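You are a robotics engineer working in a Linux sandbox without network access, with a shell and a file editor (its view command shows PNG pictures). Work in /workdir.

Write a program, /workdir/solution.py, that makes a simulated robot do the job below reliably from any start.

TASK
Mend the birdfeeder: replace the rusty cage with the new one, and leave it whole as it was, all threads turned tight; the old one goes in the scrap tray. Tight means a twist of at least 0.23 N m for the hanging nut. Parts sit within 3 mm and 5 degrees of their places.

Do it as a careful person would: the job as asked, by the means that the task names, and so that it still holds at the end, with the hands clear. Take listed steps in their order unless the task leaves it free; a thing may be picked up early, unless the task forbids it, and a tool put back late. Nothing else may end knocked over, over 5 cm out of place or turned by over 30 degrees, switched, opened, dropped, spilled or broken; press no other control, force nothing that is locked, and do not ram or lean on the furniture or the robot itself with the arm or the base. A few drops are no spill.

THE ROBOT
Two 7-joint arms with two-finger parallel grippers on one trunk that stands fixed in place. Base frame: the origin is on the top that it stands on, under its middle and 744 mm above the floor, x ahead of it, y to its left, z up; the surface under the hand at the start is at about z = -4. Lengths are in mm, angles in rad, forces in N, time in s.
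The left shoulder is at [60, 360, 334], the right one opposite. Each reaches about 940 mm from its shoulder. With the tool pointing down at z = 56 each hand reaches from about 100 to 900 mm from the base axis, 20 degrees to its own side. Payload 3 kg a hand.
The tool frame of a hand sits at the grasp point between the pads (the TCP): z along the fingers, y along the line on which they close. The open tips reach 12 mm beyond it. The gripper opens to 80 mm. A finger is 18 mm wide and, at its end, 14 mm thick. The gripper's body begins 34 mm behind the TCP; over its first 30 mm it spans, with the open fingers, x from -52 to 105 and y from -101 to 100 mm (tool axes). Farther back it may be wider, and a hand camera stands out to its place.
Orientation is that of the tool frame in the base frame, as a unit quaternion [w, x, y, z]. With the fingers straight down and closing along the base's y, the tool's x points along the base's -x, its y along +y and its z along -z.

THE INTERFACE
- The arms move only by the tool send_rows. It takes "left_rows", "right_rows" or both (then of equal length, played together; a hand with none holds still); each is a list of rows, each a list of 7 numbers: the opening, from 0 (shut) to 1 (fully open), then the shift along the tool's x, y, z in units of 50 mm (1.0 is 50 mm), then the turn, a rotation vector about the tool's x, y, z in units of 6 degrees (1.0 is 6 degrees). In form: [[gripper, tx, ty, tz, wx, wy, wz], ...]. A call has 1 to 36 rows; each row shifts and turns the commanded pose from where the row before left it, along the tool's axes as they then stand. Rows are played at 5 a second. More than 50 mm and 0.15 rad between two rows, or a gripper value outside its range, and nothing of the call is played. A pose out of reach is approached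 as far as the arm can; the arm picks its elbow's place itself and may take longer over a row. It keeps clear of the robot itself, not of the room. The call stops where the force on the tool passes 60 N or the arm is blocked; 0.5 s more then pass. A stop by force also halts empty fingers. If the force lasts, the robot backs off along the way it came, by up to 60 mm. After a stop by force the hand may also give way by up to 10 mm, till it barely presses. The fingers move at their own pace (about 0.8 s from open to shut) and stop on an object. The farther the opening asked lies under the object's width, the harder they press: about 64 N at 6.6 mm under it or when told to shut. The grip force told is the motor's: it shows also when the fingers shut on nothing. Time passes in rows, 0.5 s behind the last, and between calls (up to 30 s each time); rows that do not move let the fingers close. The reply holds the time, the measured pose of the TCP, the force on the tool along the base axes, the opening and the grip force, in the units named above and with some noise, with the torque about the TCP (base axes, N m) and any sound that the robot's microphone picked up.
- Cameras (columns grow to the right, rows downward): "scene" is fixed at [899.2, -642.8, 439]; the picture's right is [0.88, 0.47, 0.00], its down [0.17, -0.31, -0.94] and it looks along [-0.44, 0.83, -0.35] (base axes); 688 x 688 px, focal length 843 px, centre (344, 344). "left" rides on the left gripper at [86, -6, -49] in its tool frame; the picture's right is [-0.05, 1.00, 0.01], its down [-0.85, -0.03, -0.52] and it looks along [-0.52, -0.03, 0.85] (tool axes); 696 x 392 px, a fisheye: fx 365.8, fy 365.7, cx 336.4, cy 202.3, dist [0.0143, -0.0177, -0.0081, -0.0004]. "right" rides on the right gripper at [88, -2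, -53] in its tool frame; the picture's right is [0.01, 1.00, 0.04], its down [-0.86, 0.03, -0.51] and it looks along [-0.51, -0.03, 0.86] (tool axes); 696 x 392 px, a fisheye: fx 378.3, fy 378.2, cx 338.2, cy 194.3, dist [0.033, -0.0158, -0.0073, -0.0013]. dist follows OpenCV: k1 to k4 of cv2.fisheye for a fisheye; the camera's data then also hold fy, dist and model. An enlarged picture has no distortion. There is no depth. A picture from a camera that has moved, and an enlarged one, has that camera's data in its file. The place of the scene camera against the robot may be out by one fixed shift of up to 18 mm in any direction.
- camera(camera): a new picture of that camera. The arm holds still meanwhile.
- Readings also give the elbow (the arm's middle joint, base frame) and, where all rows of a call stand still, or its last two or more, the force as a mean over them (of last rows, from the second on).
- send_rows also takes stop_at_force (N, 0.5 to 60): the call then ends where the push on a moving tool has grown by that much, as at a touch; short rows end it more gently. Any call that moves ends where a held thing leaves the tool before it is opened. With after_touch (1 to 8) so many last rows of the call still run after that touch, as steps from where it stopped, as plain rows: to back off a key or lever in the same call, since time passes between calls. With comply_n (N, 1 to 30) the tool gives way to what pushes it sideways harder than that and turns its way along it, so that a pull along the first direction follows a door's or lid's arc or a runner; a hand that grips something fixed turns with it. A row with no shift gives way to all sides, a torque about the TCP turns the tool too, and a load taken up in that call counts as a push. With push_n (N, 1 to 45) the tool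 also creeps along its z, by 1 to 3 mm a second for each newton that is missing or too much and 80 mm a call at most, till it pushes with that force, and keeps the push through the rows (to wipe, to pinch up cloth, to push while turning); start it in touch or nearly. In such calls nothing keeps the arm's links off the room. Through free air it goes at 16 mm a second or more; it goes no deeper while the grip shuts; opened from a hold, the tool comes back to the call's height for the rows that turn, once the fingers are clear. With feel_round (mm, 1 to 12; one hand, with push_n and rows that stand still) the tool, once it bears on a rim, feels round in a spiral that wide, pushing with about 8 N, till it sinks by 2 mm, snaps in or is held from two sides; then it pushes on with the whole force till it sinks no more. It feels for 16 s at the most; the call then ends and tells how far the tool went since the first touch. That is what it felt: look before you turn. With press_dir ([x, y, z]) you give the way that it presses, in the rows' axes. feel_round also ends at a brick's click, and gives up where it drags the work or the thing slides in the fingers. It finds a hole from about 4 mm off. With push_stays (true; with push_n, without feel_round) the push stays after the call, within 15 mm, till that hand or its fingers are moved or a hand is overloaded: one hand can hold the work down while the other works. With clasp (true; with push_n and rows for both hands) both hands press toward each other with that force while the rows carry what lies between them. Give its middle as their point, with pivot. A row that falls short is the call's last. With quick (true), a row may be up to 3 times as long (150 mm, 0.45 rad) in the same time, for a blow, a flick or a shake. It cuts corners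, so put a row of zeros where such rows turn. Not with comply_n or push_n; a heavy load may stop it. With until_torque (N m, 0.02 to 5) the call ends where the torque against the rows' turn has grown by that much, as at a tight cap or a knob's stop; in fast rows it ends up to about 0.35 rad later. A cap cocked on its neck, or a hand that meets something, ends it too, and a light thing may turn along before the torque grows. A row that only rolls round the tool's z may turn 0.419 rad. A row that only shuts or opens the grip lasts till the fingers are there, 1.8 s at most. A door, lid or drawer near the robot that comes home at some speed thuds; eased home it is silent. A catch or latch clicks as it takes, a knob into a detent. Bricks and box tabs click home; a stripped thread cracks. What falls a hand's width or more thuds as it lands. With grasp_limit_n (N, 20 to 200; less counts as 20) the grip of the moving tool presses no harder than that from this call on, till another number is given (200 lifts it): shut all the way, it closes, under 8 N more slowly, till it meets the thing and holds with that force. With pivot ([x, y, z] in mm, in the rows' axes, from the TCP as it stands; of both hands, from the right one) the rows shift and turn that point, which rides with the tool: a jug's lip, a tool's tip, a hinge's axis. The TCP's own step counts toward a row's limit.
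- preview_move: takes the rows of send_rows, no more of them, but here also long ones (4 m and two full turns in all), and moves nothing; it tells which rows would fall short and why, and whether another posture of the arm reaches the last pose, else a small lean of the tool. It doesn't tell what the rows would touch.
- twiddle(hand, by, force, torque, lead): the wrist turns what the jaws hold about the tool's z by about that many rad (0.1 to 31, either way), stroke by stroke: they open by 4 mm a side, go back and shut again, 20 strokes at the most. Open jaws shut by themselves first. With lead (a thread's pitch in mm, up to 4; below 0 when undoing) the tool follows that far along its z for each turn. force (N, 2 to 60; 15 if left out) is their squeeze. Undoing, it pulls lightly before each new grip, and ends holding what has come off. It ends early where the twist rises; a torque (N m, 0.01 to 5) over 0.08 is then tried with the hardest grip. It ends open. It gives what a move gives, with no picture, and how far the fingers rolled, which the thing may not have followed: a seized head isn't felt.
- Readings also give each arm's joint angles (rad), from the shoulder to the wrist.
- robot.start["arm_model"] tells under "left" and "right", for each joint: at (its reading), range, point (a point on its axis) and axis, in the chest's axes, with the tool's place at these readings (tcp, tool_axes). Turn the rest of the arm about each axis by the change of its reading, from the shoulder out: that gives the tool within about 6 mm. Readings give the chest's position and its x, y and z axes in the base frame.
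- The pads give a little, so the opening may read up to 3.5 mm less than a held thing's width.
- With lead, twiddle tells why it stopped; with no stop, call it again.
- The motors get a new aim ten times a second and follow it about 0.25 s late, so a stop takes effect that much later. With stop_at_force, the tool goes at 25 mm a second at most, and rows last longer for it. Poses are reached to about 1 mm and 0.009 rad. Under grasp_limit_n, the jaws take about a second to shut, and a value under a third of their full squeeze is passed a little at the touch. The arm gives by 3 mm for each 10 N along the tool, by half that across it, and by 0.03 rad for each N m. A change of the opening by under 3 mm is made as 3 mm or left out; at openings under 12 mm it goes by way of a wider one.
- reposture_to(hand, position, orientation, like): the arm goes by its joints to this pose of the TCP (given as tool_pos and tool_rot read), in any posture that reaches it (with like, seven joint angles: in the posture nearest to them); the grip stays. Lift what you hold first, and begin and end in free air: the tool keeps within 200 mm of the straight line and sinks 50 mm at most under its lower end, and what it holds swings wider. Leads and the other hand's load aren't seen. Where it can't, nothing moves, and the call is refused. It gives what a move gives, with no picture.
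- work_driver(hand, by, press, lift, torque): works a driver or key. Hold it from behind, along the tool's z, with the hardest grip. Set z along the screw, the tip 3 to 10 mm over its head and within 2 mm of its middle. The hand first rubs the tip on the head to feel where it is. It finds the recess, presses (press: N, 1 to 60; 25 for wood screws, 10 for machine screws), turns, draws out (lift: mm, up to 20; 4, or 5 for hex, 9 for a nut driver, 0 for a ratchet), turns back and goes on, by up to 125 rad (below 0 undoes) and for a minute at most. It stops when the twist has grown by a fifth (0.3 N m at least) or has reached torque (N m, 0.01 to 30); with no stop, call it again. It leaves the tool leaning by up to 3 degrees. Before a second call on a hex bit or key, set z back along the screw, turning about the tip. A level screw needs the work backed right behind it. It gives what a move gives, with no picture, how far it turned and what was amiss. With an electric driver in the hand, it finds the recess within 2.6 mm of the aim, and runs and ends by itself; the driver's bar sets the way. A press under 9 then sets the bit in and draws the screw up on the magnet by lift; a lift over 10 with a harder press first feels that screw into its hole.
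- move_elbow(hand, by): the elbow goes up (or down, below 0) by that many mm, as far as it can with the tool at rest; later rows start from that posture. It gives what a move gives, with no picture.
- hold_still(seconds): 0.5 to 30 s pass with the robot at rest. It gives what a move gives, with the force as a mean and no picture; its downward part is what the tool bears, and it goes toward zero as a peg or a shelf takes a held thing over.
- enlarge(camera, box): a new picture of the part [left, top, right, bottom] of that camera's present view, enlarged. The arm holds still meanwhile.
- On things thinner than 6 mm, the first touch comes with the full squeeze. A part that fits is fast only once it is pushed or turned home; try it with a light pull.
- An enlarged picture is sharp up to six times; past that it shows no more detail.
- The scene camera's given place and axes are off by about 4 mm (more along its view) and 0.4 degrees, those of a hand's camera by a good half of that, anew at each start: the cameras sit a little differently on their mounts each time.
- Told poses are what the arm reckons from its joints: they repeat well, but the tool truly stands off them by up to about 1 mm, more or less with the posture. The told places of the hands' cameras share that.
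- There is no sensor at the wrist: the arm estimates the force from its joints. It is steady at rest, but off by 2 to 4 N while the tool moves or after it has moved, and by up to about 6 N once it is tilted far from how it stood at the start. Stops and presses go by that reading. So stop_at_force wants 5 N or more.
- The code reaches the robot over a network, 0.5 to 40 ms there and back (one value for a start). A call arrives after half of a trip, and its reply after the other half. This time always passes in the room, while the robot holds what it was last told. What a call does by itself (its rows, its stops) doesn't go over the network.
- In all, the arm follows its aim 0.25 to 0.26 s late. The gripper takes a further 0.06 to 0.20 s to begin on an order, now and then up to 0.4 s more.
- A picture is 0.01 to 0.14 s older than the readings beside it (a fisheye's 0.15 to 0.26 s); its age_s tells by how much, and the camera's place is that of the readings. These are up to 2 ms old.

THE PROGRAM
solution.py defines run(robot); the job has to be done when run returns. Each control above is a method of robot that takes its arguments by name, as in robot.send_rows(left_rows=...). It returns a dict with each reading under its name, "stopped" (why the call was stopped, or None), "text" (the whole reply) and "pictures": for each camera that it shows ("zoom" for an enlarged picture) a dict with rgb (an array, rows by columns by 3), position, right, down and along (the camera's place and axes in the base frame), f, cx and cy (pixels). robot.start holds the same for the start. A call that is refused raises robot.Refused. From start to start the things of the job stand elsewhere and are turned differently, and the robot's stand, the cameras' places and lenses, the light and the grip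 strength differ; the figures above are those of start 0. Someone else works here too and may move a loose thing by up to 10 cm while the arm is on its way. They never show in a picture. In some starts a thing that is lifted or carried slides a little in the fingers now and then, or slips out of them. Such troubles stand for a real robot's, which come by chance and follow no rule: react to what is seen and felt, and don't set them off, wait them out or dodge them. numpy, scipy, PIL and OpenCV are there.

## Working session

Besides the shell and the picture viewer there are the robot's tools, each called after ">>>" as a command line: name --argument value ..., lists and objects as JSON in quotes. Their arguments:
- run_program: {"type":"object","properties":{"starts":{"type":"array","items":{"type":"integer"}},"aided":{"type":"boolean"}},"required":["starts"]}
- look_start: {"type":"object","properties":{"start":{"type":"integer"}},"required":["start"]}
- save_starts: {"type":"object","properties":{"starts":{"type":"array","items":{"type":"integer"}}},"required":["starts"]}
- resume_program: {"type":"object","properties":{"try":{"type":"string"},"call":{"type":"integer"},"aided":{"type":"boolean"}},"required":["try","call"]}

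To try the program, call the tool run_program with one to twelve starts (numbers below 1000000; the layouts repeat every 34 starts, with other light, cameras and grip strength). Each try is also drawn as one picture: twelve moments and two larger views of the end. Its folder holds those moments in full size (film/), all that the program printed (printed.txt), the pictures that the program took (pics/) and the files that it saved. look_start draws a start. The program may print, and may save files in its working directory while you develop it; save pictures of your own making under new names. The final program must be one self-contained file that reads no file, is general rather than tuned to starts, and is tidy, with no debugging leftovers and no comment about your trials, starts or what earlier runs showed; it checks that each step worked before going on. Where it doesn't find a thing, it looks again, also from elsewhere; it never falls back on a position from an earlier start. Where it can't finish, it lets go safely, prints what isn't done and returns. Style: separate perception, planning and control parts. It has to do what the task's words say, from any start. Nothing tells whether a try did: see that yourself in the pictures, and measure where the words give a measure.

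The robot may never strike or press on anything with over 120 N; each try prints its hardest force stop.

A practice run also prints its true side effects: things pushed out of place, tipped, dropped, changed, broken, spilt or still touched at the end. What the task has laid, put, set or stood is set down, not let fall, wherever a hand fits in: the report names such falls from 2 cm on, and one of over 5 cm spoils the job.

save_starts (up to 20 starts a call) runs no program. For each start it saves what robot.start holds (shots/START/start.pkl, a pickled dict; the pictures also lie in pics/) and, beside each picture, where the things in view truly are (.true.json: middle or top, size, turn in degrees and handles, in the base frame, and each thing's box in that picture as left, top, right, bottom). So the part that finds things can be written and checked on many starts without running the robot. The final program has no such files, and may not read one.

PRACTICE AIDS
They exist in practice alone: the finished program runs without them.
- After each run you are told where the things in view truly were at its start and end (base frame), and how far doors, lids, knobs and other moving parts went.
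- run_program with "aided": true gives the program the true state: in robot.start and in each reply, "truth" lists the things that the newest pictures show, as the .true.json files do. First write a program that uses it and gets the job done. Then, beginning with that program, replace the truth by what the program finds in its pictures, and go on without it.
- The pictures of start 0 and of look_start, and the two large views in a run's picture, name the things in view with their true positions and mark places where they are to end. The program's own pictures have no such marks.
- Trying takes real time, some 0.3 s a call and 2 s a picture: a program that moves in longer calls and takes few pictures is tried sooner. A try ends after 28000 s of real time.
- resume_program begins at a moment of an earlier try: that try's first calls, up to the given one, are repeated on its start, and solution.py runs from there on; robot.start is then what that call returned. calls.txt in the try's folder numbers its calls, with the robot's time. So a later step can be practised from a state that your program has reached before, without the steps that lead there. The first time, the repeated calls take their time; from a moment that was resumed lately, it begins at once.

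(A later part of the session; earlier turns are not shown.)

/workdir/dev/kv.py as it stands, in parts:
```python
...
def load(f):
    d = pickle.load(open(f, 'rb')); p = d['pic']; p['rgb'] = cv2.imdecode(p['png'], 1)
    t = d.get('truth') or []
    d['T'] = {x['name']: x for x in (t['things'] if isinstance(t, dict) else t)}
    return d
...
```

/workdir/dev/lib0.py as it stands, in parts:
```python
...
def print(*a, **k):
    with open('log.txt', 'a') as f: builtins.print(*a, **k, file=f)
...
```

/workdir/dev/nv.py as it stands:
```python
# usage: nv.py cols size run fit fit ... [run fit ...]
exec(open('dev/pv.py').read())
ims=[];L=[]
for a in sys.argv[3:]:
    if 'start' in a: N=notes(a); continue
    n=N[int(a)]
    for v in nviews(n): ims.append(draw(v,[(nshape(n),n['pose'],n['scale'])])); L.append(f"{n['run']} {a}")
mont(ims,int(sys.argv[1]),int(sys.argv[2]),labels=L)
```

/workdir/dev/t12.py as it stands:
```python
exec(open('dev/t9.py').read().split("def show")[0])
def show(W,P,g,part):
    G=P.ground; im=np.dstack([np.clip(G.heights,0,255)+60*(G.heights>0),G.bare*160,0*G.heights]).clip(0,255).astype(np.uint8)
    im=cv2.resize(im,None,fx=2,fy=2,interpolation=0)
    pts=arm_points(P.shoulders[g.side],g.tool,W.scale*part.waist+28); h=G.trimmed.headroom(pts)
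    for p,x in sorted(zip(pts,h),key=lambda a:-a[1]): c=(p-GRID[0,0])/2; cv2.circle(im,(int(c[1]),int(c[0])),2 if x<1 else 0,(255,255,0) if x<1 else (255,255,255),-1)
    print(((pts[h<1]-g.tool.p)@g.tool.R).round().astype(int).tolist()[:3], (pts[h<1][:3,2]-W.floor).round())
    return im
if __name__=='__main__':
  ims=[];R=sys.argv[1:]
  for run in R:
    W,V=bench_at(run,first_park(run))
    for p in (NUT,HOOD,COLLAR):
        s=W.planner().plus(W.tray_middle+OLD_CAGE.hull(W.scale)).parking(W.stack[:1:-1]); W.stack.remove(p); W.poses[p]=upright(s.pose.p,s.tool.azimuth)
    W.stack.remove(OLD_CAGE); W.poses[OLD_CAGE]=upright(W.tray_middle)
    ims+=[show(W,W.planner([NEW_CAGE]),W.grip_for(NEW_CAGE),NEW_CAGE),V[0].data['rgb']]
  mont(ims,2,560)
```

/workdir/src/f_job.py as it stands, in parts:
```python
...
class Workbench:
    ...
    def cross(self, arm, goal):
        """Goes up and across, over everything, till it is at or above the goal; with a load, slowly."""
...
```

>>> run_program --starts '[44,78,112]'

```text
start 44: the program ran to its end; ended at 0 s after 0 calls; force stops 0; side effects: none; picture: runs/022_start44/film.png
truly, at the start (base frame, mm): feeder base middle [555.0, 18.0, 88.0], turned 30.0 degrees; new cage middle [559.0, 243.0, 58.0], turned 15.0 degrees; green hood middle [555.0, 18.0, 141.0], turned 30.0 degrees; hanging nut middle [555.0, 18.0, 186.0], turned 30.0 degrees; rusty cage middle [555.0, 18.0, 63.0], turned 30.0 degrees; feeder scrap top [382.0, -187.0, 6.0], turned -95.0 degrees; bird feeder leaflet middle [321.0, 217.0, 130.0], turned 78.0 degrees; cork project board middle [439.0, 74.0, -2.0], turned 78.0 degrees
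truly, at the end (base frame, mm): feeder base middle [555.0, 18.0, 88.0], turned 30.0 degrees; new cage middle [559.0, 243.0, 58.0], turned 15.0 degrees; green hood middle [555.0, 18.0, 141.0], turned 30.0 degrees; hanging nut middle [555.0, 18.0, 186.0], turned 30.0 degrees; rusty cage middle [555.0, 18.0, 63.0], turned 30.0 degrees; feeder scrap top [382.0, -187.0, 6.0], turned -95.0 degrees; bird feeder leaflet middle [321.0, 217.0, 130.0], turned 78.0 degrees; cork project board middle [439.0, 74.0, -2.0], turned 78.0 degrees
[490.3, 275.9, 390.4] [582.6, -209.0, 419.7] [1176.1  555.1  381.4]

start 78: the program ran to its end; ended at 0 s after 0 calls; force stops 0; side effects: none; picture: runs/022_start78/film.png
truly, at the start (base frame, mm): feeder base middle [555.0, 18.0, 88.0], turned 30.0 degrees; new cage middle [559.0, 243.0, 58.0], turned 15.0 degrees; green hood middle [555.0, 18.0, 141.0], turned 30.0 degrees; hanging nut middle [555.0, 18.0, 186.0], turned 30.0 degrees; rusty cage middle [555.0, 18.0, 63.0], turned 30.0 degrees; feeder scrap top [382.0, -187.0, 6.0], turned -95.0 degrees; scrap tray middle [382.0, -187.0, 16.0], turned -95.0 degrees; bird feeder leaflet middle [321.0, 217.0, 130.0], turned 78.0 degrees
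truly, at the end (base frame, mm): feeder base middle [555.0, 18.0, 88.0], turned 30.0 degrees; new cage middle [559.0, 243.0, 58.0], turned 15.0 degrees; green hood middle [555.0, 18.0, 141.0], turned 30.0 degrees; hanging nut middle [555.0, 18.0, 186.0], turned 30.0 degrees; rusty cage middle [555.0, 18.0, 63.0], turned 30.0 degrees; feeder scrap top [382.0, -187.0, 6.0], turned -95.0 degrees; scrap tray middle [382.0, -187.0, 16.0], turned -95.0 degrees; bird feeder leaflet middle [321.0, 217.0, 130.0], turned 78.0 degrees
[485.5, 187.6, 445.4] [482.1, -214.0, 388.8] [1189.5  552.1  383.9]

start 112: the program ran to its end; ended at 0 s after 0 calls; force stops 0; side effects: none; picture: runs/022_start112/film.png
truly, at the start (base frame, mm): feeder base middle [555.0, 18.0, 88.0], turned 30.0 degrees; new cage middle [559.0, 243.0, 58.0], turned 15.0 degrees; green hood middle [555.0, 18.0, 141.0], turned 30.0 degrees; hanging nut middle [555.0, 18.0, 186.0], turned 30.0 degrees; rusty cage middle [555.0, 18.0, 63.0], turned 30.0 degrees; feeder scrap top [382.0, -187.0, 6.0], turned -95.0 degrees; bird feeder leaflet middle [321.0, 217.0, 130.0], turned 78.0 degrees; scrap tray middle [382.0, -187.0, 16.0], turned -95.0 degrees; cork project board middle [439.0, 74.0, -2.0], turned 78.0 degrees
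truly, at the end (base frame, mm): feeder base middle [555.0, 18.0, 88.0], turned 30.0 degrees; new cage middle [559.0, 243.0, 58.0], turned 15.0 degrees; green hood middle [555.0, 18.0, 141.0], turned 30.0 degrees; hanging nut middle [555.0, 18.0, 186.0], turned 30.0 degrees; rusty cage middle [555.0, 18.0, 63.0], turned 30.0 degrees; feeder scrap top [382.0, -187.0, 6.0], turned -95.0 degrees; bird feeder leaflet middle [321.0, 217.0, 130.0], turned 78.0 degrees; scrap tray middle [382.0, -187.0, 16.0], turned -95.0 degrees; cork project board middle [439.0, 74.0, -2.0], turned 78.0 degrees
[555.2, 277.8, 358.8] [488.0, -167.3, 392.7] [  763.2 -1140.9   532.5]
```

>>> resume_program --try "019_start44" --call 1

```text
start 44: the program crashed; ended at 0 s after 0 calls; force stops 0; side effects: none; picture: runs/023_start44/film.png
truly, at the start (base frame, mm): feeder base middle [555.0, 18.0, 88.0], turned 30.0 degrees; new cage middle [559.0, 243.0, 58.0], turned 15.0 degrees; green hood middle [555.0, 18.0, 141.0], turned 30.0 degrees; hanging nut middle [555.0, 18.0, 186.0], turned 30.0 degrees; rusty cage middle [555.0, 18.0, 63.0], turned 30.0 degrees; feeder scrap top [382.0, -187.0, 6.0], turned -95.0 degrees; bird feeder leaflet middle [321.0, 217.0, 130.0], turned 78.0 degrees; cork project board middle [439.0, 74.0, -2.0], turned 78.0 degrees
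truly, at the end (base frame, mm): feeder base middle [555.0, 18.0, 88.0], turned 30.0 degrees; new cage middle [559.0, 243.0, 58.0], turned 15.0 degrees; green hood middle [555.0, 18.0, 141.0], turned 30.0 degrees; hanging nut middle [555.0, 18.0, 186.0], turned 30.0 degrees; rusty cage middle [555.0, 18.0, 63.0], turned 30.0 degrees; feeder scrap top [382.0, -187.0, 6.0], turned -95.0 degrees; bird feeder leaflet middle [321.0, 217.0, 130.0], turned 78.0 degrees; cork project board middle [439.0, 74.0, -2.0], turned 78.0 degrees
Traceback (most recent call last):
  File "solution.py", line 4, in run
    print(s["left_tool_pos"], s["right_tool_pos"], s["pictures"]["scene"]["position"])
                                                   ~~~~~~~~~~~~~^^^^^^^^^
KeyError: 'scene'
```

>>> save_starts --starts '[68,69,70,71,72,73,74,75,76,77,78,79,80,81,82,83,84,85,86,87]'

```text
shots/68: start.pkl, pics/000_scene.true.json, pics/000_right.true.json, pics/000_left.true.json
shots/69: start.pkl, pics/000_scene.true.json, pics/000_right.true.json, pics/000_left.true.json
shots/70: start.pkl, pics/000_scene.true.json, pics/000_right.true.json, pics/000_left.true.json
shots/71: start.pkl, pics/000_scene.true.json, pics/000_right.true.json, pics/000_left.true.json
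shots/72: start.pkl, pics/000_scene.true.json, pics/000_right.true.json, pics/000_left.true.json
shots/73: start.pkl, pics/000_scene.true.json, pics/000_right.true.json, pics/000_left.true.json
shots/74: start.pkl, pics/000_scene.true.json, pics/000_right.true.json, pics/000_left.true.json
shots/75: start.pkl, pics/000_scene.true.json, pics/000_right.true.json, pics/000_left.true.json
shots/76: start.pkl, pics/000_scene.true.json, pics/000_right.true.json, pics/000_left.true.json
shots/77: start.pkl, pics/000_scene.true.json, pics/000_right.true.json, pics/000_left.true.json
shots/78: start.pkl, pics/000_scene.true.json, pics/000_right.true.json, pics/000_left.true.json
shots/79: start.pkl, pics/000_scene.true.json, pics/000_right.true.json, pics/000_left.true.json
shots/80: start.pkl, pics/000_scene.true.json, pics/000_right.true.json, pics/000_left.true.json
shots/81: start.pkl, pics/000_scene.true.json, pics/000_right.true.json, pics/000_left.true.json
shots/82: start.pkl, pics/000_scene.true.json, pics/000_right.true.json, pics/000_left.true.json
shots/83: start.pkl, pics/000_scene.true.json, pics/000_right.true.json, pics/000_left.true.json
shots/84: start.pkl, pics/000_scene.true.json, pics/000_right.true.json, pics/000_left.true.json
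shots/85: start.pkl, pics/000_scene.true.json, pics/000_right.true.json, pics/000_left.true.json
shots/86: start.pkl, pics/000_scene.true.json, pics/000_right.true.json, pics/000_left.true.json
shots/87: start.pkl, pics/000_scene.true.json, pics/000_right.true.json, pics/000_left.true.json
```

>>> save_starts --starts '[34000,34001,34002,34003,34004,34005,34006,34007,34008,34009,34010,34011,34012,34013,34014,34015,34016,34017,34018,34019]'

```text
shots/34000: start.pkl, pics/000_scene.true.json, pics/000_right.true.json, pics/000_left.true.json
shots/34001: start.pkl, pics/000_scene.true.json, pics/000_right.true.json, pics/000_left.true.json
shots/34002: start.pkl, pics/000_scene.true.json, pics/000_right.true.json, pics/000_left.true.json
shots/34003: start.pkl, pics/000_scene.true.json, pics/000_right.true.json, pics/000_left.true.json
shots/34004: start.pkl, pics/000_scene.true.json, pics/000_right.true.json, pics/000_left.true.json
shots/34005: start.pkl, pics/000_scene.true.json, pics/000_right.true.json, pics/000_left.true.json
shots/34006: start.pkl, pics/000_scene.true.json, pics/000_right.true.json, pics/000_left.true.json
shots/34007: start.pkl, pics/000_scene.true.json, pics/000_right.true.json, pics/000_left.true.json
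shots/34008: start.pkl, pics/000_scene.true.json, pics/000_right.true.json, pics/000_left.true.json
shots/34009: start.pkl, pics/000_scene.true.json, pics/000_right.true.json, pics/000_left.true.json
shots/34010: start.pkl, pics/000_scene.true.json, pics/000_right.true.json, pics/000_left.true.json
shots/34011: start.pkl, pics/000_scene.true.json, pics/000_right.true.json, pics/000_left.true.json
shots/34012: start.pkl, pics/000_scene.true.json, pics/000_right.true.json, pics/000_left.true.json
shots/34013: start.pkl, pics/000_scene.true.json, pics/000_right.true.json, pics/000_left.true.json
shots/34014: start.pkl, pics/000_scene.true.json, pics/000_right.true.json, pics/000_left.true.json
shots/34015: start.pkl, pics/000_scene.true.json, pics/000_right.true.json, pics/000_left.true.json
shots/34016: start.pkl, pics/000_scene.true.json, pics/000_right.true.json, pics/000_left.true.json
shots/34017: start.pkl, pics/000_scene.true.json, pics/000_right.true.json, pics/000_left.true.json
shots/34018: start.pkl, pics/000_scene.true.json, pics/000_right.true.json, pics/000_left.true.json
shots/34019: start.pkl, pics/000_scene.true.json, pics/000_right.true.json, pics/000_left.true.json
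```

>>> save_starts --starts '[680000,680001,680002,680003,680004,680005,680006,680007,680008,680009,680010,680011,680012,680013,680014,680015,680016,680017,680018,680019]'

```text
shots/680000: start.pkl, pics/000_scene.true.json, pics/000_right.true.json, pics/000_left.true.json
shots/680001: start.pkl, pics/000_scene.true.json, pics/000_right.true.json, pics/000_left.true.json
shots/680002: start.pkl, pics/000_scene.true.json, pics/000_right.true.json, pics/000_left.true.json
shots/680003: start.pkl, pics/000_scene.true.json, pics/000_right.true.json, pics/000_left.true.json
shots/680004: start.pkl, pics/000_scene.true.json, pics/000_right.true.json, pics/000_left.true.json
shots/680005: start.pkl, pics/000_scene.true.json, pics/000_right.true.json, pics/000_left.true.json
shots/680006: start.pkl, pics/000_scene.true.json, pics/000_right.true.json, pics/000_left.true.json
shots/680007: start.pkl, pics/000_scene.true.json, pics/000_right.true.json, pics/000_left.true.json
shots/680008: start.pkl, pics/000_scene.true.json, pics/000_right.true.json, pics/000_left.true.json
shots/680009: start.pkl, pics/000_scene.true.json, pics/000_right.true.json, pics/000_left.true.json
shots/680010: start.pkl, pics/000_scene.true.json, pics/000_right.true.json, pics/000_left.true.json
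shots/680011: start.pkl, pics/000_scene.true.json, pics/000_right.true.json, pics/000_left.true.json
shots/680012: start.pkl, pics/000_scene.true.json, pics/000_right.true.json, pics/000_left.true.json
shots/680013: start.pkl, pics/000_scene.true.json, pics/000_right.true.json, pics/000_left.true.json
shots/680014: start.pkl, pics/000_scene.true.json, pics/000_right.true.json, pics/000_left.true.json
shots/680015: start.pkl, pics/000_scene.true.json, pics/000_right.true.json, pics/000_left.true.json
shots/680016: start.pkl, pics/000_scene.true.json, pics/000_right.true.json, pics/000_left.true.json
shots/680017: start.pkl, pics/000_scene.true.json, pics/000_right.true.json, pics/000_left.true.json
shots/680018: start.pkl, pics/000_scene.true.json, pics/000_right.true.json, pics/000_left.true.json
shots/680019: start.pkl, pics/000_scene.true.json, pics/000_right.true.json, pics/000_left.true.json
```

```bash
cd /workdir && cat > dev/st2.py <<'EOF'
import json,sys,glob,os,pickle
import numpy as np
ids=sorted(int(d) for d in os.listdir('shots'))
ref={}
D=[]
for s in ids:
    T={}
    for f in glob.glob(f'shots/{s}/pics/*.true.json'):
        for t in json.load(open(f))['things']: T[t['name']]=t
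    st=pickle.load(open(f'shots/{s}/start.pkl','rb'))
    F=np.array(T['feeder base']['centre']); N=np.array(T['new cage']['centre']) if 'new cage' in T else F*np.nan
    ref.setdefault(s%34,(F,N))
    sc=st['pictures']['scene']; p=np.array(sc['position']); a=np.array(sc['along'])
    d=np.linalg.norm(p-F); D.append(d)
    miss=np.linalg.norm(np.cross(F-p,a))
    odd=np.hypot(*(F-ref[s%34][0])[:2])>5 or not np.hypot(*(N-ref[s%34][1])[:2])<5 or T['new cage']['tilt']>3
    if odd or d>1500 or miss>250: print(s,s%34,F,N,'cam',p,round(d),round(miss),sc['f'],T['feeder base']['size'])
print(len(ids),np.percentile(D,[0,25,50,75,90,100]).round())
EOF
python3 dev/st2.py
```

```text
37 3 [532. 112.  86.] [501. 266.  56.] cam [ 1058.9 -2548.8   781.1] 2800 55 945.1 [144.0, 144.0, 176.0]
69 1 [540.  56.  95.] [531. 272.  65.] cam [ 1827.3 -1566.7   537.5] 2118 118 945.1 [144.0, 144.0, 175.0]
34001 1 [540.  56.  95.] [531. 272.  65.] cam [ 1378.4 -1266.7   470.5] 1610 72 945.1 [144.0, 144.0, 175.0]
34006 6 [560.  81.  89.] [446. 273.  59.] cam [ 1713.4 -1019.8   591. ] 1672 89 945.1 [141.0, 141.0, 172.0]
680003 3 [532. 112.  86.] [501. 266.  56.] cam [ 1082.  -1411.6   528.4] 1679 58 945.1 [144.0, 144.0, 176.0]
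680004 4 [572.  48.  89.] [519. 252.  59.] cam [ 1405.2 -1284.    592.3] 1650 86 945.1 [142.0, 142.0, 173.0]
680015 15 [547.  -9.  84.] [638. 289.  57.] cam [ 1378.4 -1372.2   447.7] 1638 131 945.1 [128.0, 128.0, 156.0]
100 [ 803.  849.  892.  974. 1265. 2800.]
```

```bash
cd /workdir && cat dev/lg.sh; cat dev/harness.py | head -120; cat runs/019_start0/printed.txt | cut -c1-150 | uniq -c | head -30
```

```text
# usage: lg.sh run from to  (call numbers) ; condensed log
awk -v a=$2 -v b=$3 '{n=substr($1,2)+0} n>=a && n<=b' runs/$1/log.txt | grep -vE "v2 \[.*lean 0.0 q 0.[5-9]|joints|oak block|hood_lift|v[46] \[|> (survey|lower|check_hold|let_go|set_down|put_over|leave_on|is_threaded|grip_eye)|< (lower|grip_eye)|touch 0 crowd 0$|! (set_down|park|scrap|fit_on|put_over_rod|retrieve|survey)|v1 .* q (0.[789]|1.)" | sed -E 's/\[([0-9]+) [0-9]+\] +/\1 /; s/\.0([],])/\1/g; s/ +/ /g; s/Trouble//' | cut -c1-${4:-150}

# ---- development harness (logging only) ----
import pickle, traceback, builtins, time as _time
np.set_printoptions(precision=1, suppress=True, linewidth=200)
_S = dict(n=0, t=0.0, T={}, fits=0)
def log(*a):
    with open('log.txt', 'a') as f: builtins.print(f"[{_S['n']} {_S['t']:.0f}]", *a, file=f)
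def _dump(x):
    with open('notes.pkl', 'ab') as f: pickle.dump(x, f)
_NAMES = {'feeder': 'feeder base', 'rod': 'feeder base', 'collar': 'green collar', 'hood': 'green hood'}
_call = Link.call
def _c(self, name, **kw):
    _S['n'] += 1
    r = _call(self, name, **kw); _S['t'] = self.readings['time']
    if r.get('pictures'):
        t = r.get('truth') or []; t = t['things'] if isinstance(t, dict) else t
        for x in t:
            o = _S['T'].get(x['name'])
            if o and 'centre' in x and apart(o['centre'], x['centre']) > 4: log('   truth', x['name'], o['centre'], '->', x['centre'], 'tilt', x['tilt'])
            _S['T'][x['name']] = x
        for p in r['pictures'].values(): p['call'] = _S['n']; p['T'] = dict(_S['T'])
    elif name == 'preview_move':
        if 'short' in r['text']: log('   preview', r['text'][:220])
    else:
        side = 'left' if 'left_rows' in kw else 'right'; R = self.readings
        opts = {k: v for k, v in kw.items() if 'rows' not in k}
        with open('moves.txt', 'a') as f:
            builtins.print(_S['n'], _S['t'], side, len(kw.get(side + '_rows', [])), opts, *[list(np.round(R[f'{side}_{k}'], 2).tolist()) for k in ('tool_pos', 'wrist_force', 'wrist_torque')], R[side + '_grip_width'], R[side + '_grip_force'], r['stopped'], file=f)
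        extra = [l for l in r['text'].split('\n') if l and not l.startswith(('left', 'right', 'chest', 'time', 'done', 'played')) and 'as much as was asked' not in l]
        if extra: log('   text', extra)
    return r
Link.call = _c
_fit = fit_part
def fit_part(views, shape, guess, scale, spread, scale_spread=0.0):
    F = _fit(views, shape, guess, scale, spread, scale_spread)
    if not _S.get('quiet') and views: _note(F, views, shape, guess, spread)
    return F
_tumbled = find_tumbled
def find_tumbled(views, shape, scale, place):
    _S['quiet'] = True; F = _tumbled(views, shape, scale, place); _S['quiet'] = False
    log('   tumbled at', place)
    _note(F or Fit(upright(place), scale, 0, 0, 0), views, shape, upright(place), None)
    return F
def _note(F, views, shape, guess, spread):
    _S['fits'] += 1
    t = views[-1].data.get('T', {}).get(_NAMES.get(shape.name, shape.name)); e = ''
    if t:
        c = F.pose.along(F.scale * (BASE.height if shape.name == 'feeder' else shape.height) / 2)
        e = f"err {c - t['centre']} tilt {t['tilt']}" + (f" yaw {(np.degrees(F.pose.yaw) - t['yaw'] + 90) % 180 - 90:.0f} by {views[-1].data['T']['feeder base']['yaw']}" if shape.ring else '')
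    log(f"   fit{_S['fits']} {shape.name} v{len(views)} {F.pose.p} lean {np.degrees(F.pose.lean):.1f} q {F.quality:.2f} {e} tint {F.tint:.2f}")
    _dump(dict(i=_S['fits'], shape=dict(shape.__dict__), guess=(guess.p, guess.R), pose=(F.pose.p, F.pose.R), scale=F.scale, q=F.quality, spread=spread,
               views=[dict(data={k: x for k, x in v.data.items() if k != 'rgb'}, eye=v.pose.p, hand=(v.hand[0].p, v.hand[0].R, v.hand[1]), clear=None if v.clear.all() else cv2.imencode('.png', np.uint8(v.clear))[1]) for v in views]))
def _wrap(owner, name, say=True):
    f = getattr(owner, name) if owner else globals()[name]
    def g(*a, **k):
        if owner and say: log('>', name, *[x.name for x in a if isinstance(x, Shape)])
        try: r = f(*a, **k)
        except Trouble as e:
            log('!', name, repr(e)); raise
        if isinstance(r, (float, np.floating)): log('<', name, round(float(r), 2))
        elif isinstance(r, Grip): log('<', name, r.side, r.tool.p, f'az {np.degrees(r.tool.azimuth):.0f} tilt {np.degrees(np.arcsin(r.tool.R[2, 0])):.0f} reach {r.reachable} touch {r.touching} crowd {r.cramp}')
        elif name == 'setting_down' and r: log('<', name, r.p, f'az {np.degrees(r.azimuth):.0f} tilt {np.degrees(np.arcsin(r.R[2, 0])):.0f} lean {np.degrees((r @ a[3]).lean):.0f}')
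        elif name == 'drawing_out': log('<', name, r and (r[0], r[1].p, round(np.degrees(r[1].azimuth)), round(np.degrees(np.arcsin(r[1].R[2, 0]))), r[2]))
        elif name == 'likely_places': log('<', name, *[p[:2].round() for p in r[:5]])
        elif name == 'calibrate': log('<', name, r[0], round(r[1], 4), r[2].ravel(), round(r[3], 2), _S['T'].get('feeder base'))
        return r
    if owner: setattr(owner, name, g)
    else: globals()[name] = g
_ov = Workbench.overview
def _o(self, places):
    r = _ov(self, places); log('   joints', *[a.read('joint angles') for a in self.arms.values()]); return r
Workbench.overview = _o
for _n in ('hood_lift', 'survey', 'calibrate_cameras', 'find'): _wrap(Workbench, _n)
for _n in ('rescue_grip', 'setting_down', 'working_grip', 'drawing_out'): _wrap(Planner, _n, False)
for _n, _f in list(vars(Job).items()):
    if callable(_f) and not _n.startswith('_') and _n not in ('release_eye', 'steps_left', 'free_hands', 'advance', 'tidy_up'): _wrap(Job, _n)
for _n in ('calibrate', 'likely_places'): _wrap(None, _n)
_run = run
def run(robot):
    try: _run(robot)
    except Exception:
        log(traceback.format_exc()); builtins.print('FAILED', traceback.format_exc()[-200:])
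    log('END cpu', round(_time.process_time()))
      1 Trouble: the hanging nut has left the fingers.
      1 Trouble: the collar has left the fingers.
      1 Trouble: the new cage has left the fingers.
      6 Trouble: the right hand does not reach [ 540. -130.  410.].
      1 Trouble: the right hand does not reach [ 520. -330.  410.].
      1 Not done: put the new cage on; put the collar on; put the hood on; put the hanging nut on; tighten the hanging nut
```

```bash
cd /workdir && grep -n -B14 -A6 -m1 "does not reach" runs/019_start0/log.txt | cut -c1-330; tail -8 runs/019_start0/moves.txt | cut -c1-150
```

```text
304-[706 909]    fit131 collar v2 [ 548.  -211.9    1.8] lean 0.0 q 0.85  tint 1.00
305-[706 909]    fit132 hanging nut v2 [577.4 -93.4   3.8] lean 0.0 q 0.70  tint 0.90
306-[706 909] < likely_places [432. 188.] [688. 104.] [387. 160.] [359.  40.]
307-[706 909] > find new cage
308-[716 922]    fit133 new cage v2 [481.8  41.3  10.2] lean 3.3 q 0.18  tint 0.01
309-[724 926]    tumbled at [432.  188.    4.6]
310-[724 926]    fit134 new cage v2 [408.  147.1  35.1] lean 89.8 q 0.78  tint 0.88
311-[724 926] < working_grip right [577.1 -92.7  20.2] az 180 tilt 0 reach True touch 0 crowd 4
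312-[724 926] > retrieve new cage
313-[724 926] > draw_out new cage
314-[724 926] < drawing_out ('right', array([437.3, 208.4,  79.2]), 285, -15, array([10.4, 59.1,  0. ]))
315-[734 955] > survey
316-[735 955]    preview right hand would fall short: row 4, 5, 6, 7, 8, 9, 10 (row 4: the arm would meet the other arm; short by 14.0 mm and 0.0 rad; another posture of the arm reaches the last pose)
317-[736 955]    preview right hand would fall short: row 4, 5, 6, 7, 8, 9, 10, 11, 12, 13, 14, 15, 16 (row 4: the arm would meet the other arm; short by 14.0 mm and 0.0 rad; another posture of the arm reaches the last pose)
318:[736 955] ! survey Trouble('the right hand does not reach [ 540. -130.  410.]')
319-[736 955] > survey
320-[737 955]    preview right hand would fall short: row 4, 5, 6, 7, 8, 9, 10 (row 4: the arm would meet the other arm; short by 14.0 mm and 0.0 rad; another posture of the arm reaches the last pose)
321-[738 955]    preview right hand would fall short: row 4, 5, 6, 7, 8, 9, 10, 11, 12, 13, 14, 15, 16 (row 4: the arm would meet the other arm; short by 14.0 mm and 0.0 rad; another posture of the arm reaches the last pose)
322-[738 955] ! survey Trouble('the right hand does not reach [ 540. -130.  410.]')
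323-[738 955] > survey
324-[739 955]    preview right hand would fall short: row 4, 5, 6, 7, 8, 9, 10 (row 4: the arm would meet the other arm; short by 14.0 mm and 0.0 rad; another posture of the arm reaches the last pose)
726 936.4 left 5 {} [430.3, 339.6, 410.4] [-0.9, 1.5, 1.0] [-0.03, -0.03, 0.09] 80.0 0.0 None
727 938.1 right 2 {} [519.7, -330.0, 409.6] [-1.7, 4.4, 2.3] [-0.22, -0.19, 0.12] 0.0 48.7 None
729 941.7 right 15 {} [437.6, 208.9, 219.9] [1.0, 1.4, 2.9] [-0.11, -0.02, -0.07] 0.0 48.8 None
730 943.6 right 7 {} [437.8, 207.9, 91.7] [-1.3, 0.9, 1.1] [0.07, -0.23, -0.03] 0.0 49.1 None
731 947.4 right 21 {'stop_at_force': 5} [437.2, 208.5, 77.6] [-0.9, 1.8, 1.7] [-0.05, -0.08, 0.07] 0.0 48.4 stopped in row 16 (right hand): the force 
732 951.9 right 20 {'stop_at_force': 30} [447.5, 268.5, 77.4] [-1.1, 0.6, 5.7] [-0.22, -0.16, 0.06] 0.0 49.3 None
733 953.6 right 2 {} [447.5, 268.5, 77.6] [-1.1, 1.4, 0.8] [-0.08, -0.17, 0.05] 24.2 0.1 None
734 955.0 right 4 {} [447.8, 268.3, 128.6] [0.0, 0.6, 1.4] [0.0, 0.12, 0.0] 24.2 0.1 None
```

```bash
cd /workdir && cat runs/019_start4/printed.txt | cut -c1-150 | uniq -c | head -30; sh dev/lg.sh 019_start4 0 99999 | awk '/has left/{f=1} f' | grep -v "^[0-9]* fit.* v1 " | head -90
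```

```text
      1 Trouble: the hanging nut has left the fingers.
      1 Trouble: the new cage has left the fingers.
      1 Trouble: the collar has left the fingers.
      1 Not done: put the hood on; put the hanging nut on; tighten the hanging nut
282 ! lower ('the hanging nut has left the fingers')
293 < likely_places [ 400. -152.] [ 424. -128.]
293 > find hanging nut
303 fit42 hanging nut v2 [569.7 48. 163.5] lean 8.0 q 0.16 tint 0.00
313 tumbled at [ 399.7 -151.7 2.7]
313 fit43 hanging nut v2 [ 379.3 -140.6 15.2] lean 89.3 q 0.75 tint 0.66
313 > retrieve hanging nut
313 > park hood
313 > pick hood
349 fit50 feeder v2 [569.5 56.6 -2.5] lean 0.0 q 0.45 tint 0.59
349 fit54 hanging nut v2 [ 379.2 -142.2 15.6] lean 89.3 q 0.47 tint 0.74
349 > retrieve hanging nut
349 > park collar
349 > pick collar
383 fit61 feeder v2 [566.5 55. 0. ] lean 0.0 q 0.34 tint 0.35
383 fit66 hanging nut v2 [ 379.1 -141.4 15.8] lean 89.3 q 0.42 tint 0.67
383 < likely_places [ 400. -152.] [ 424. -128.]
383 > find hanging nut
393 tumbled at [ 399.7 -151.7 2.7]
393 fit67 hanging nut v2 [ 379.4 -139.9 16.1] lean 90.4 q 0.78 tint 0.69
393 > retrieve hanging nut
393 > scrap rusty cage
393 > pick rusty cage
429 fit79 hanging nut v2 [ 379.2 -140.6 17.3] lean 90.4 q 0.41 tint 0.65
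429 < likely_places [ 400. -152.] [ 424. -128.]
429 > find hanging nut
439 tumbled at [ 399.7 -151.7 2.7]
439 fit80 hanging nut v2 [ 379.6 -139.8 15. ] lean 90.3 q 0.78 tint 0.69
439 > retrieve hanging nut
439 > draw_out hanging nut
439 < drawing_out None
439 > fit_on new cage
445 > pick new cage
459 INJECT ('new cage', 1, 'x', 0.85) [559.2 81.5 195. ]
460 text ['heard: thud']
461 ! lower ('the new cage has left the fingers')
472 fit88 hanging nut v2 [ 378.9 -140.8 16.7] lean 90.3 q 0.42 tint 0.68
472 < likely_places [496. 228.] [688. 84.]
472 > find new cage
482 fit89 new cage v2 [567. 55.1 10.5] lean 4.8 q 0.21 tint 0.10
490 tumbled at [496. 228.4 2.7]
490 fit90 new cage v2 [498.7 174.7 32.6] lean 90.3 q 0.69 tint 0.88
500 tumbled at [688. 84. 2.7]
500 fit91 new cage v2 [543.8 70.8 51.8] lean 108.4 q 0.35 tint 0.21
510 tumbled at [561. 83.2 2.7]
510 fit92 new cage v2 [493.7 216.7 13.5] lean 85.9 q 0.32 tint 0.26
510 < likely_places [ 388. -144.] [ 424. -128.] [ 416. -163.]
510 > find hanging nut
520 tumbled at [ 388. -144. 2.7]
520 fit93 hanging nut v2 [ 379.6 -140.1 16.2] lean 90.4 q 0.79 tint 0.72
520 > retrieve new cage
520 > retrieve hanging nut
520 > draw_out new cage
520 < drawing_out ('right', array([482.7, 253.2, 74.3]), 315, -15, array([ 59.1, -10.4, 0. ]))
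538 fit98 hanging nut v2 [ 378.9 -141.4 16.3] lean 90.4 q 0.44 tint 0.71
538 < likely_places [520. 212.] [720. 64.] [700. 120.]
538 > find new cage
548 fit99 new cage v2 [565.7 51. 9.3] lean 3.6 q 0.21 tint 0.09
556 tumbled at [520. 212.4 2.7]
556 fit100 new cage v2 [522.4 156.1 33.5] lean 90.5 q 0.72 tint 0.87
556 < likely_places [ 400. -152.] [ 424. -128.]
556 > find hanging nut
566 tumbled at [ 399.7 -151.7 2.7]
566 fit101 hanging nut v2 [ 379.3 -140.6 16.1] lean 90.2 q 0.76 tint 0.67
566 > retrieve new cage
566 > retrieve hanging nut
566 > draw_out new cage
566 < drawing_out ('right', array([519.9, 222.1, 75. ]), 255, -15, array([20.5, 56.4, 0. ]))
584 fit106 hanging nut v2 [ 379.1 -141.5 16.3] lean 90.2 q 0.42 tint 0.68
584 < likely_places [532. 252.] [716. 64.] [700. 120.] [664. 80.]
584 > find new cage
594 fit107 new cage v2 [565.4 51.4 9.4] lean 3.5 q 0.21 tint 0.10
602 tumbled at [532. 252.4 2.7]
602 fit108 new cage v2 [532.6 197.6 33.5] lean 91.0 q 0.73 tint 0.88
602 < likely_places [ 400. -152.] [ 424. -128.]
602 > find hanging nut
612 tumbled at [ 399.7 -151.7 2.7]
612 fit109 hanging nut v2 [ 379.4 -139.8 16. ] lean 90.6 q 0.77 tint 0.69
612 > retrieve new cage
612 < rescue_grip right [533.1 207.4 36.1] az 267 tilt -20 reach True touch 0 crowd 4
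612 > pick new cage
623 > put_aside
626 < setting_down [473.8 -64.7 116.6] az 195 tilt 60 lean 10
643 fit119 hanging nut v2 [ 381.8 -137.3 17.2] lean 90.6 q 0.25 tint 0.33
643 < likely_places [716. 64.] [412. -92.] [664. 72.] [700. 120.] [ 688. -340.]
643 > find new cage
653 fit120 new cage v2 [565.1 53.1 5.5] lean 1.6 q 0.20 tint 0.07
663 tumbled at [716.4 63.6 2.7]
663 fit121 new cage v2 [838.4 -5.8 59. ] lean 80.2 q 0.34 tint 0.17
671 tumbled at [411.6 -92. 2.7]
```

```bash
cd /workdir && sh dev/lg.sh 019_start4 672 99999 | grep -v "^[0-9]* fit.* v1 " | grep -vE "tumbled at|likely_places|> find|hanging nut v2 \[ 37" | head -90; grep -m3 -B3 "does not reach" runs/018_start1/log.txt | cut -c1-260
```

```text
679 fit123 new cage v2 [544.4 29.6 42.2] lean 104.5 q 0.36 tint 0.22
687 fit124 new cage v2 [ 360. -111.4 34. ] lean 90.3 q 0.76 tint 0.88
695 > retrieve new cage
695 > pick new cage
705 > put_aside
708 < setting_down [527.5 189.8 114.1] az 255 tilt -40 lean 1
735 fit136 new cage v2 [567.9 54.9 9.7] lean 4.2 q 0.21 tint 0.08
743 fit137 new cage v2 [530.9 193.4 8.1] lean 0.3 q 0.80 tint 0.86
753 > retrieve hanging nut
753 > draw_out hanging nut
753 < drawing_out None
753 > fit_on new cage
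759 > pick new cage
795 fit146 feeder v2 [567.6 54.5 -0.8] lean 0.0 q 0.35 tint 0.45
805 > retrieve hanging nut
805 > draw_out hanging nut
805 < drawing_out None
805 > fit_on collar
809 > pick collar
824 INJECT ('collar', 2, 'd', 0.5) [566.6 53.1 192.3]
826 ! lower ('the collar has left the fingers')
837 fit156 feeder v2 [567.3 55.2 -1.2] lean 0.0 q 0.47 tint 0.64
847 fit160 collar v2 [566.8 51.3 113.4] lean 2.2 q 0.87 tint 0.83
857 > retrieve hanging nut
857 > draw_out hanging nut
857 < drawing_out None
857 > fit_on collar
857 > pick collar
893 fit168 feeder v2 [566.5 52.9 -4. ] lean 0.0 q 0.47 tint 0.65
903 > retrieve hanging nut
903 > draw_out hanging nut
903 < drawing_out None
903 > fit_on hood
909 > pick hood
955 fit183 hanging nut v2 [569.2 47.2 164.4] lean 6.6 q 0.17 tint 0.00
965 > retrieve hanging nut
965 > draw_out hanging nut
965 < drawing_out None
965 > park hood
965 > pick hood
1000 fit191 feeder v2 [567.8 54.2 -1.7] lean 0.0 q 0.48 tint 0.68
1010 > retrieve hanging nut
1010 > draw_out hanging nut
1010 < drawing_out None
1010 > fit_on hood
1016 > pick hood
1062 fit206 hanging nut v2 [568.9 47.2 163.9] lean 8.8 q 0.17 tint 0.00
1072 > retrieve hanging nut
1072 > draw_out hanging nut
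1072 < drawing_out None
1072 > park hood
1072 > pick hood
1107 fit214 feeder v2 [565.8 55. -0.9] lean 0.0 q 0.47 tint 0.67
1117 > retrieve hanging nut
1117 > draw_out hanging nut
1117 < drawing_out None
1117 > fit_on hood
1123 > pick hood
1169 fit229 hanging nut v2 [565.1 50.4 162.5] lean 3.7 q 0.19 tint 0.00
1179 > retrieve hanging nut
1179 > draw_out hanging nut
1179 < drawing_out None
1179 > park hood
1179 > pick hood
1214 fit237 feeder v2 [567.4 53.6 -3. ] lean 0.0 q 0.46 tint 0.65
1224 > retrieve hanging nut
1224 > draw_out hanging nut
1224 < drawing_out None
1224 > fit_on hood
1230 > pick hood
1276 fit252 hanging nut v2 [568. 53.7 160.5] lean 6.3 q 0.19 tint 0.00
1286 > retrieve hanging nut
1286 > draw_out hanging nut
1286 < drawing_out None
1286 > park hood
1286 > pick hood
1323 fit260 feeder v2 [565.4 54.6 1.9] lean 0.0 q 0.47 tint 0.67
1333 > retrieve hanging nut
1333 > draw_out hanging nut
1333 < drawing_out None
1333 > fit_on hood
1339 > pick hood
1375 > retrieve hanging nut
1375 > draw_out hanging nut
1375 < drawing_out None
1375 > park hood
1375 > pick hood
1410 fit281 feeder v2 [567.1 54.4 -2.4] lean 0.0 q 0.47 tint 0.67
1420 > retrieve hanging nut
1420 > draw_out hanging nut
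[2026 2697]    fit384 rusty cage v2 [ 810.7 -260.2    7.4] lean 0.0 q 0.00 err [ 688.7 -296.2   36.1] tilt 90
[2027 2697]    preview right hand would fall short: row 9, 10, 11, 12, 13, 14, 15, 16, 17, 18, 19, 20, 21 (row 9: joint 1 at its end (1 is at the shoulder); short by 15.0 mm and 0.07 rad; another posture of the arm reaches the last pose)
[2028 2697]    preview right hand would fall short: row 11, 12, 13, 14, 15 (row 11: joint 1 at its end (1 is at the shoulder); short by 1.0 mm and 0.07 rad; another posture of the arm reaches the last pose)
[2028 2697] ! survey Trouble('the right hand does not reach [450. -20. 400.]')
```

```bash
cd /workdir && python3 dev/nv.py 3 420 019_start4 80 && ls runs/019_start4/pics | awk -F_ '$1>420 && $1<432' && cat dev/t16.py | head -60
```

```text
421_left.json
421_left.png
423_right.json
423_right.png
429_zoom.json
429_zoom.png
exec(open('dev/t12.py').read().split("if __name__")[0])
def state(run,i,off):
    """bench at fit i (a tumbled part); off = parts taken off"""
    N=notes(run); j=max(k for k in N if k<i and N[k]['name'].startswith('feeder') and len(N[k]['views'])>1); W,V=bench_at(run,j); T=V[-1].data['T']
    for p in off:
        if p in W.stack: W.stack.remove(p)
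        W.poses[p]=tpose(T,[n for n in TN if TN[n] is p][0])
    part=SH[N[i]['name']]; W.poses[part]=N[i]['pose']
    return W,part,N[i]
CASES=[('015_start0',46,[NUT]),('015_start4',54,[NUT]),('015_start9',43,[NUT]),('015_start6',84,[NUT,HOOD,COLLAR,OLD_CAGE]),('015_start8',87,[NUT,HOOD,COLLAR,OLD_CAGE])]
if __name__=='__main__':
  def d(t): return f"{t.p} az{np.degrees(t.azimuth):.0f} t{np.degrees(np.arcsin(t.R[2,0])):.0f}"
  for c in CASES:
    W,part,n=state(*c); W.poses[part]=W.poses[part].moved(UP*(W.floor-W.hull(part)[:,2].min()))
    for wo in ([part],[part,HOOD])[:1+(c[0][-1]=='9')]:
      t=time.time(); P=W.planner(wo); g=P.rescue_grip(part,W.poses[part]); s=P.drawing_out(part,W.poses[part])
      print(c[0],g and g.side+d(g.tool),'|',s and (s[0],d(s[1]),s[2]),round(time.time()-t,1))
  A=W.arms
  for x in (150,250,400,550,700,800): print(x,[''.join(s[0]+('%d'%np.degrees(t[0].azimuth)) for s in A if (t:=viewing_poses(A[s].shoulder,A[s].mount,np.array([x,y,0.]),W.rod_tip))) for y in (-550,-400,-200,50,250,400,520)])
  print([[bool(viewing_poses(A[s].shoulder,A[s].mount,np.array([x,y,170.]),np.array([x,y,0.]))) for s in A] for x,y in ((480,-40),(580,-40),(580,150),(580,50))])
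```

View /workdir/dev/a.png

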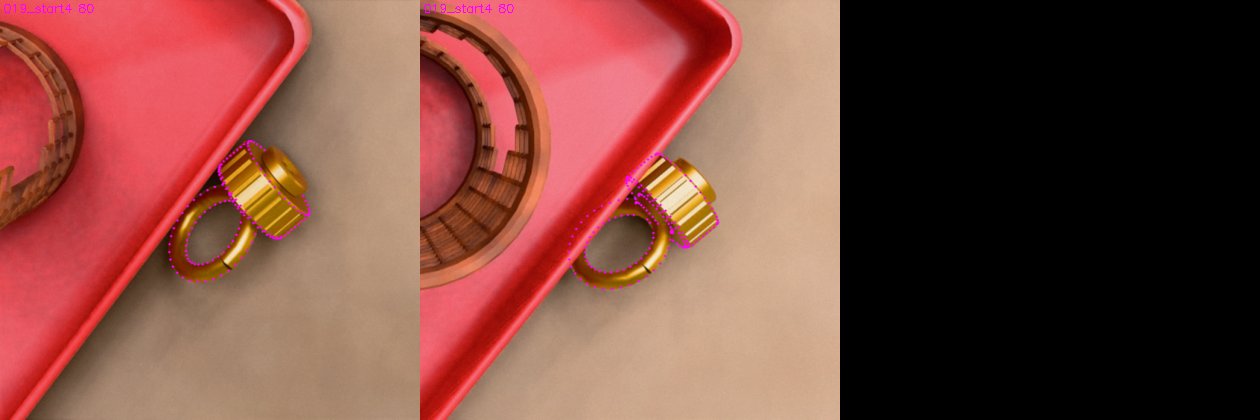

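```bash
cd /workdir && cat runs/019_start9/printed.txt | cut -c1-150 | uniq -c | head -30; sh dev/lg.sh 019_start9 0 99999 | awk '/INJECT \(.collar/{f=1} f' | grep -vE "tumbled at|likely_places|> find" | head -64
```

```text
      1 Trouble: the hanging nut has left the fingers.
      1 Trouble: the collar has left the fingers.
      1 Trouble: no hand gets at the collar.
      1 Trouble: the hood has left the fingers.
     11 Trouble: the hand met something on its way to the hood.
      1 Not done: put the hood on; put the hanging nut on; tighten the hanging nut
532 INJECT ('collar', 2, 'x', 0.85) [507.8 51.9 180.4]
533 text ['heard: thud']
534 ! lower ('the collar has left the fingers')
545 fit103 feeder v2 [495. 64.7 2.5] lean 0.0 q 0.31 tint 0.40
555 fit108 collar v2 [490.1 66.1 103.5] lean 0.7 q 0.50 tint 0.35
563 fit109 collar v2 [413.8 281.7 20.1] lean 82.9 q 0.55 tint 0.92
571 fit110 collar v2 [531.1 108.3 20.2] lean 75.1 q 0.45 tint 0.65
579 fit111 collar v2 [436.2 76.2 13.1] lean 55.7 q 0.52 tint 0.91
587 fit112 collar v2 [539.5 36.4 18.6] lean 54.0 q 0.43 tint 0.61
587 < working_grip right [529. -79. 19.3] az 240 tilt 0 reach True touch 0 crowd 4
587 > retrieve collar
587 > draw_out collar
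587 < drawing_out None
595 fit113 feeder v2 [494.5 65.4 3.7] lean 0.0 q 0.35 tint 0.41
605 fit118 collar v2 [490.1 66.2 104.6] lean 1.0 q 0.47 tint 0.34
613 fit119 collar v2 [392.2 293.1 8. ] lean 73.4 q 0.55 tint 0.87
621 fit120 collar v2 [534.3 105.5 20.6] lean 76.1 q 0.44 tint 0.64
629 fit121 collar v2 [436.4 77.9 14.7] lean 56.8 q 0.55 tint 0.93
637 < working_grip right [529. -79. 19.3] az 240 tilt 0 reach True touch 0 crowd 4
637 > fit_on collar
641 > pick collar
676 fit130 feeder v2 [490.9 67. 3. ] lean 0.0 q 0.42 tint 0.59
676 < working_grip right [529. -79. 19.3] az 240 tilt 0 reach True touch 0 crowd 4
676 > fit_on hood
682 > pick hood
697 INJECT ('hood', 2, 'x', 0.8) [513.3 96. 180.8]
699 ! lower ('the hood has left the fingers')
710 fit138 feeder v2 [491.3 66.9 -0.4] lean 0.0 q 0.43 tint 0.59
720 fit142 hood v2 [497.5 65.7 110.6] lean 4.0 q 0.32 tint 0.52
728 fit143 hood v2 [385.8 288.6 59.8] lean 66.1 q 0.44 tint 0.80
736 < working_grip right [529. -79. 19.3] az 240 tilt 0 reach True touch 0 crowd 4
736 > fit_on hood
740 > pick hood
746 fit146 hood v1 [598.7 212.3 -4.1] lean 0.0 q 0.61 tint 0.98
748 ! pick ('the hand met something on its way to the hood')
758 fit147 feeder v2 [492. 67.2 1.6] lean 0.0 q 0.43 tint 0.59
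768 fit151 hood v2 [497.7 65.4 110.2] lean 3.6 q 0.30 tint 0.46
784 fit153 hood v2 [384.8 288.9 56.8] lean 68.4 q 0.46 tint 0.79
792 < working_grip right [529. -79. 19.3] az 240 tilt 0 reach True touch 0 crowd 4
792 > fit_on hood
796 > pick hood
802 fit156 hood v1 [601. 207.3 -3.1] lean 0.0 q 0.59 tint 0.94
804 ! pick ('the hand met something on its way to the hood')
814 fit157 feeder v2 [491.7 67.3 1.3] lean 0.0 q 0.44 tint 0.61
824 fit161 hood v2 [497.6 65.4 110.3] lean 3.5 q 0.32 tint 0.51
832 < working_grip right [529. -79. 19.3] az 240 tilt 0 reach True touch 0 crowd 4
832 > fit_on hood
836 > pick hood
842 fit164 hood v1 [605.3 208.7 -9.5] lean 0.0 q 0.58 tint 0.97
844 ! pick ('the hand met something on its way to the hood')
854 fit165 feeder v2 [491.1 67.1 2.7] lean 0.0 q 0.43 tint 0.60
864 fit169 hood v2 [497.4 65.4 110.7] lean 3.4 q 0.30 tint 0.48
872 < working_grip right [529. -79. 19.3] az 240 tilt 0 reach True touch 0 crowd 4
872 > fit_on hood
876 > pick hood
882 fit172 hood v1 [606.4 210. -4.6] lean 0.0 q 0.59 tint 0.95
884 ! pick ('the hand met something on its way to the hood')
894 fit173 feeder v2 [490.8 66.6 2.5] lean 0.0 q 0.42 tint 0.57
904 fit177 hood v2 [494.9 62.8 108.8] lean 8.8 q 0.30 tint 0.48
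912 < working_grip right [529. -79. 19.3] az 240 tilt 0 reach True touch 0 crowd 4
912 > fit_on hood
916 > pick hood
922 fit180 hood v1 [606.3 210.4 -7.6] lean 0.0 q 0.58 tint 0.95
924 ! pick ('the hand met something on its way to the hood')
```

```bash
cd /workdir && grep -E "fit(144|145|109|122) " runs/019_start9/log.txt; python3 dev/nv.py 4 330 019_start9 144 146 109 111
```

```text
[563 661]    fit109 collar v2 [413.8 281.7  20.1] lean 82.9 q 0.55  tint 0.92
[637 753]    fit122 collar v2 [680.8 121.2   4. ] lean 0.0 q 0.98  tint 0.89
[736 861]    fit144 hood v2 [600.2 214.6  -3.2] lean 0.0 q 0.73  tint 1.00
[740 869]    fit145 feeder base v1 [490.7  64.5   4.5] lean 0.0 q 0.93  tint 0.81
```

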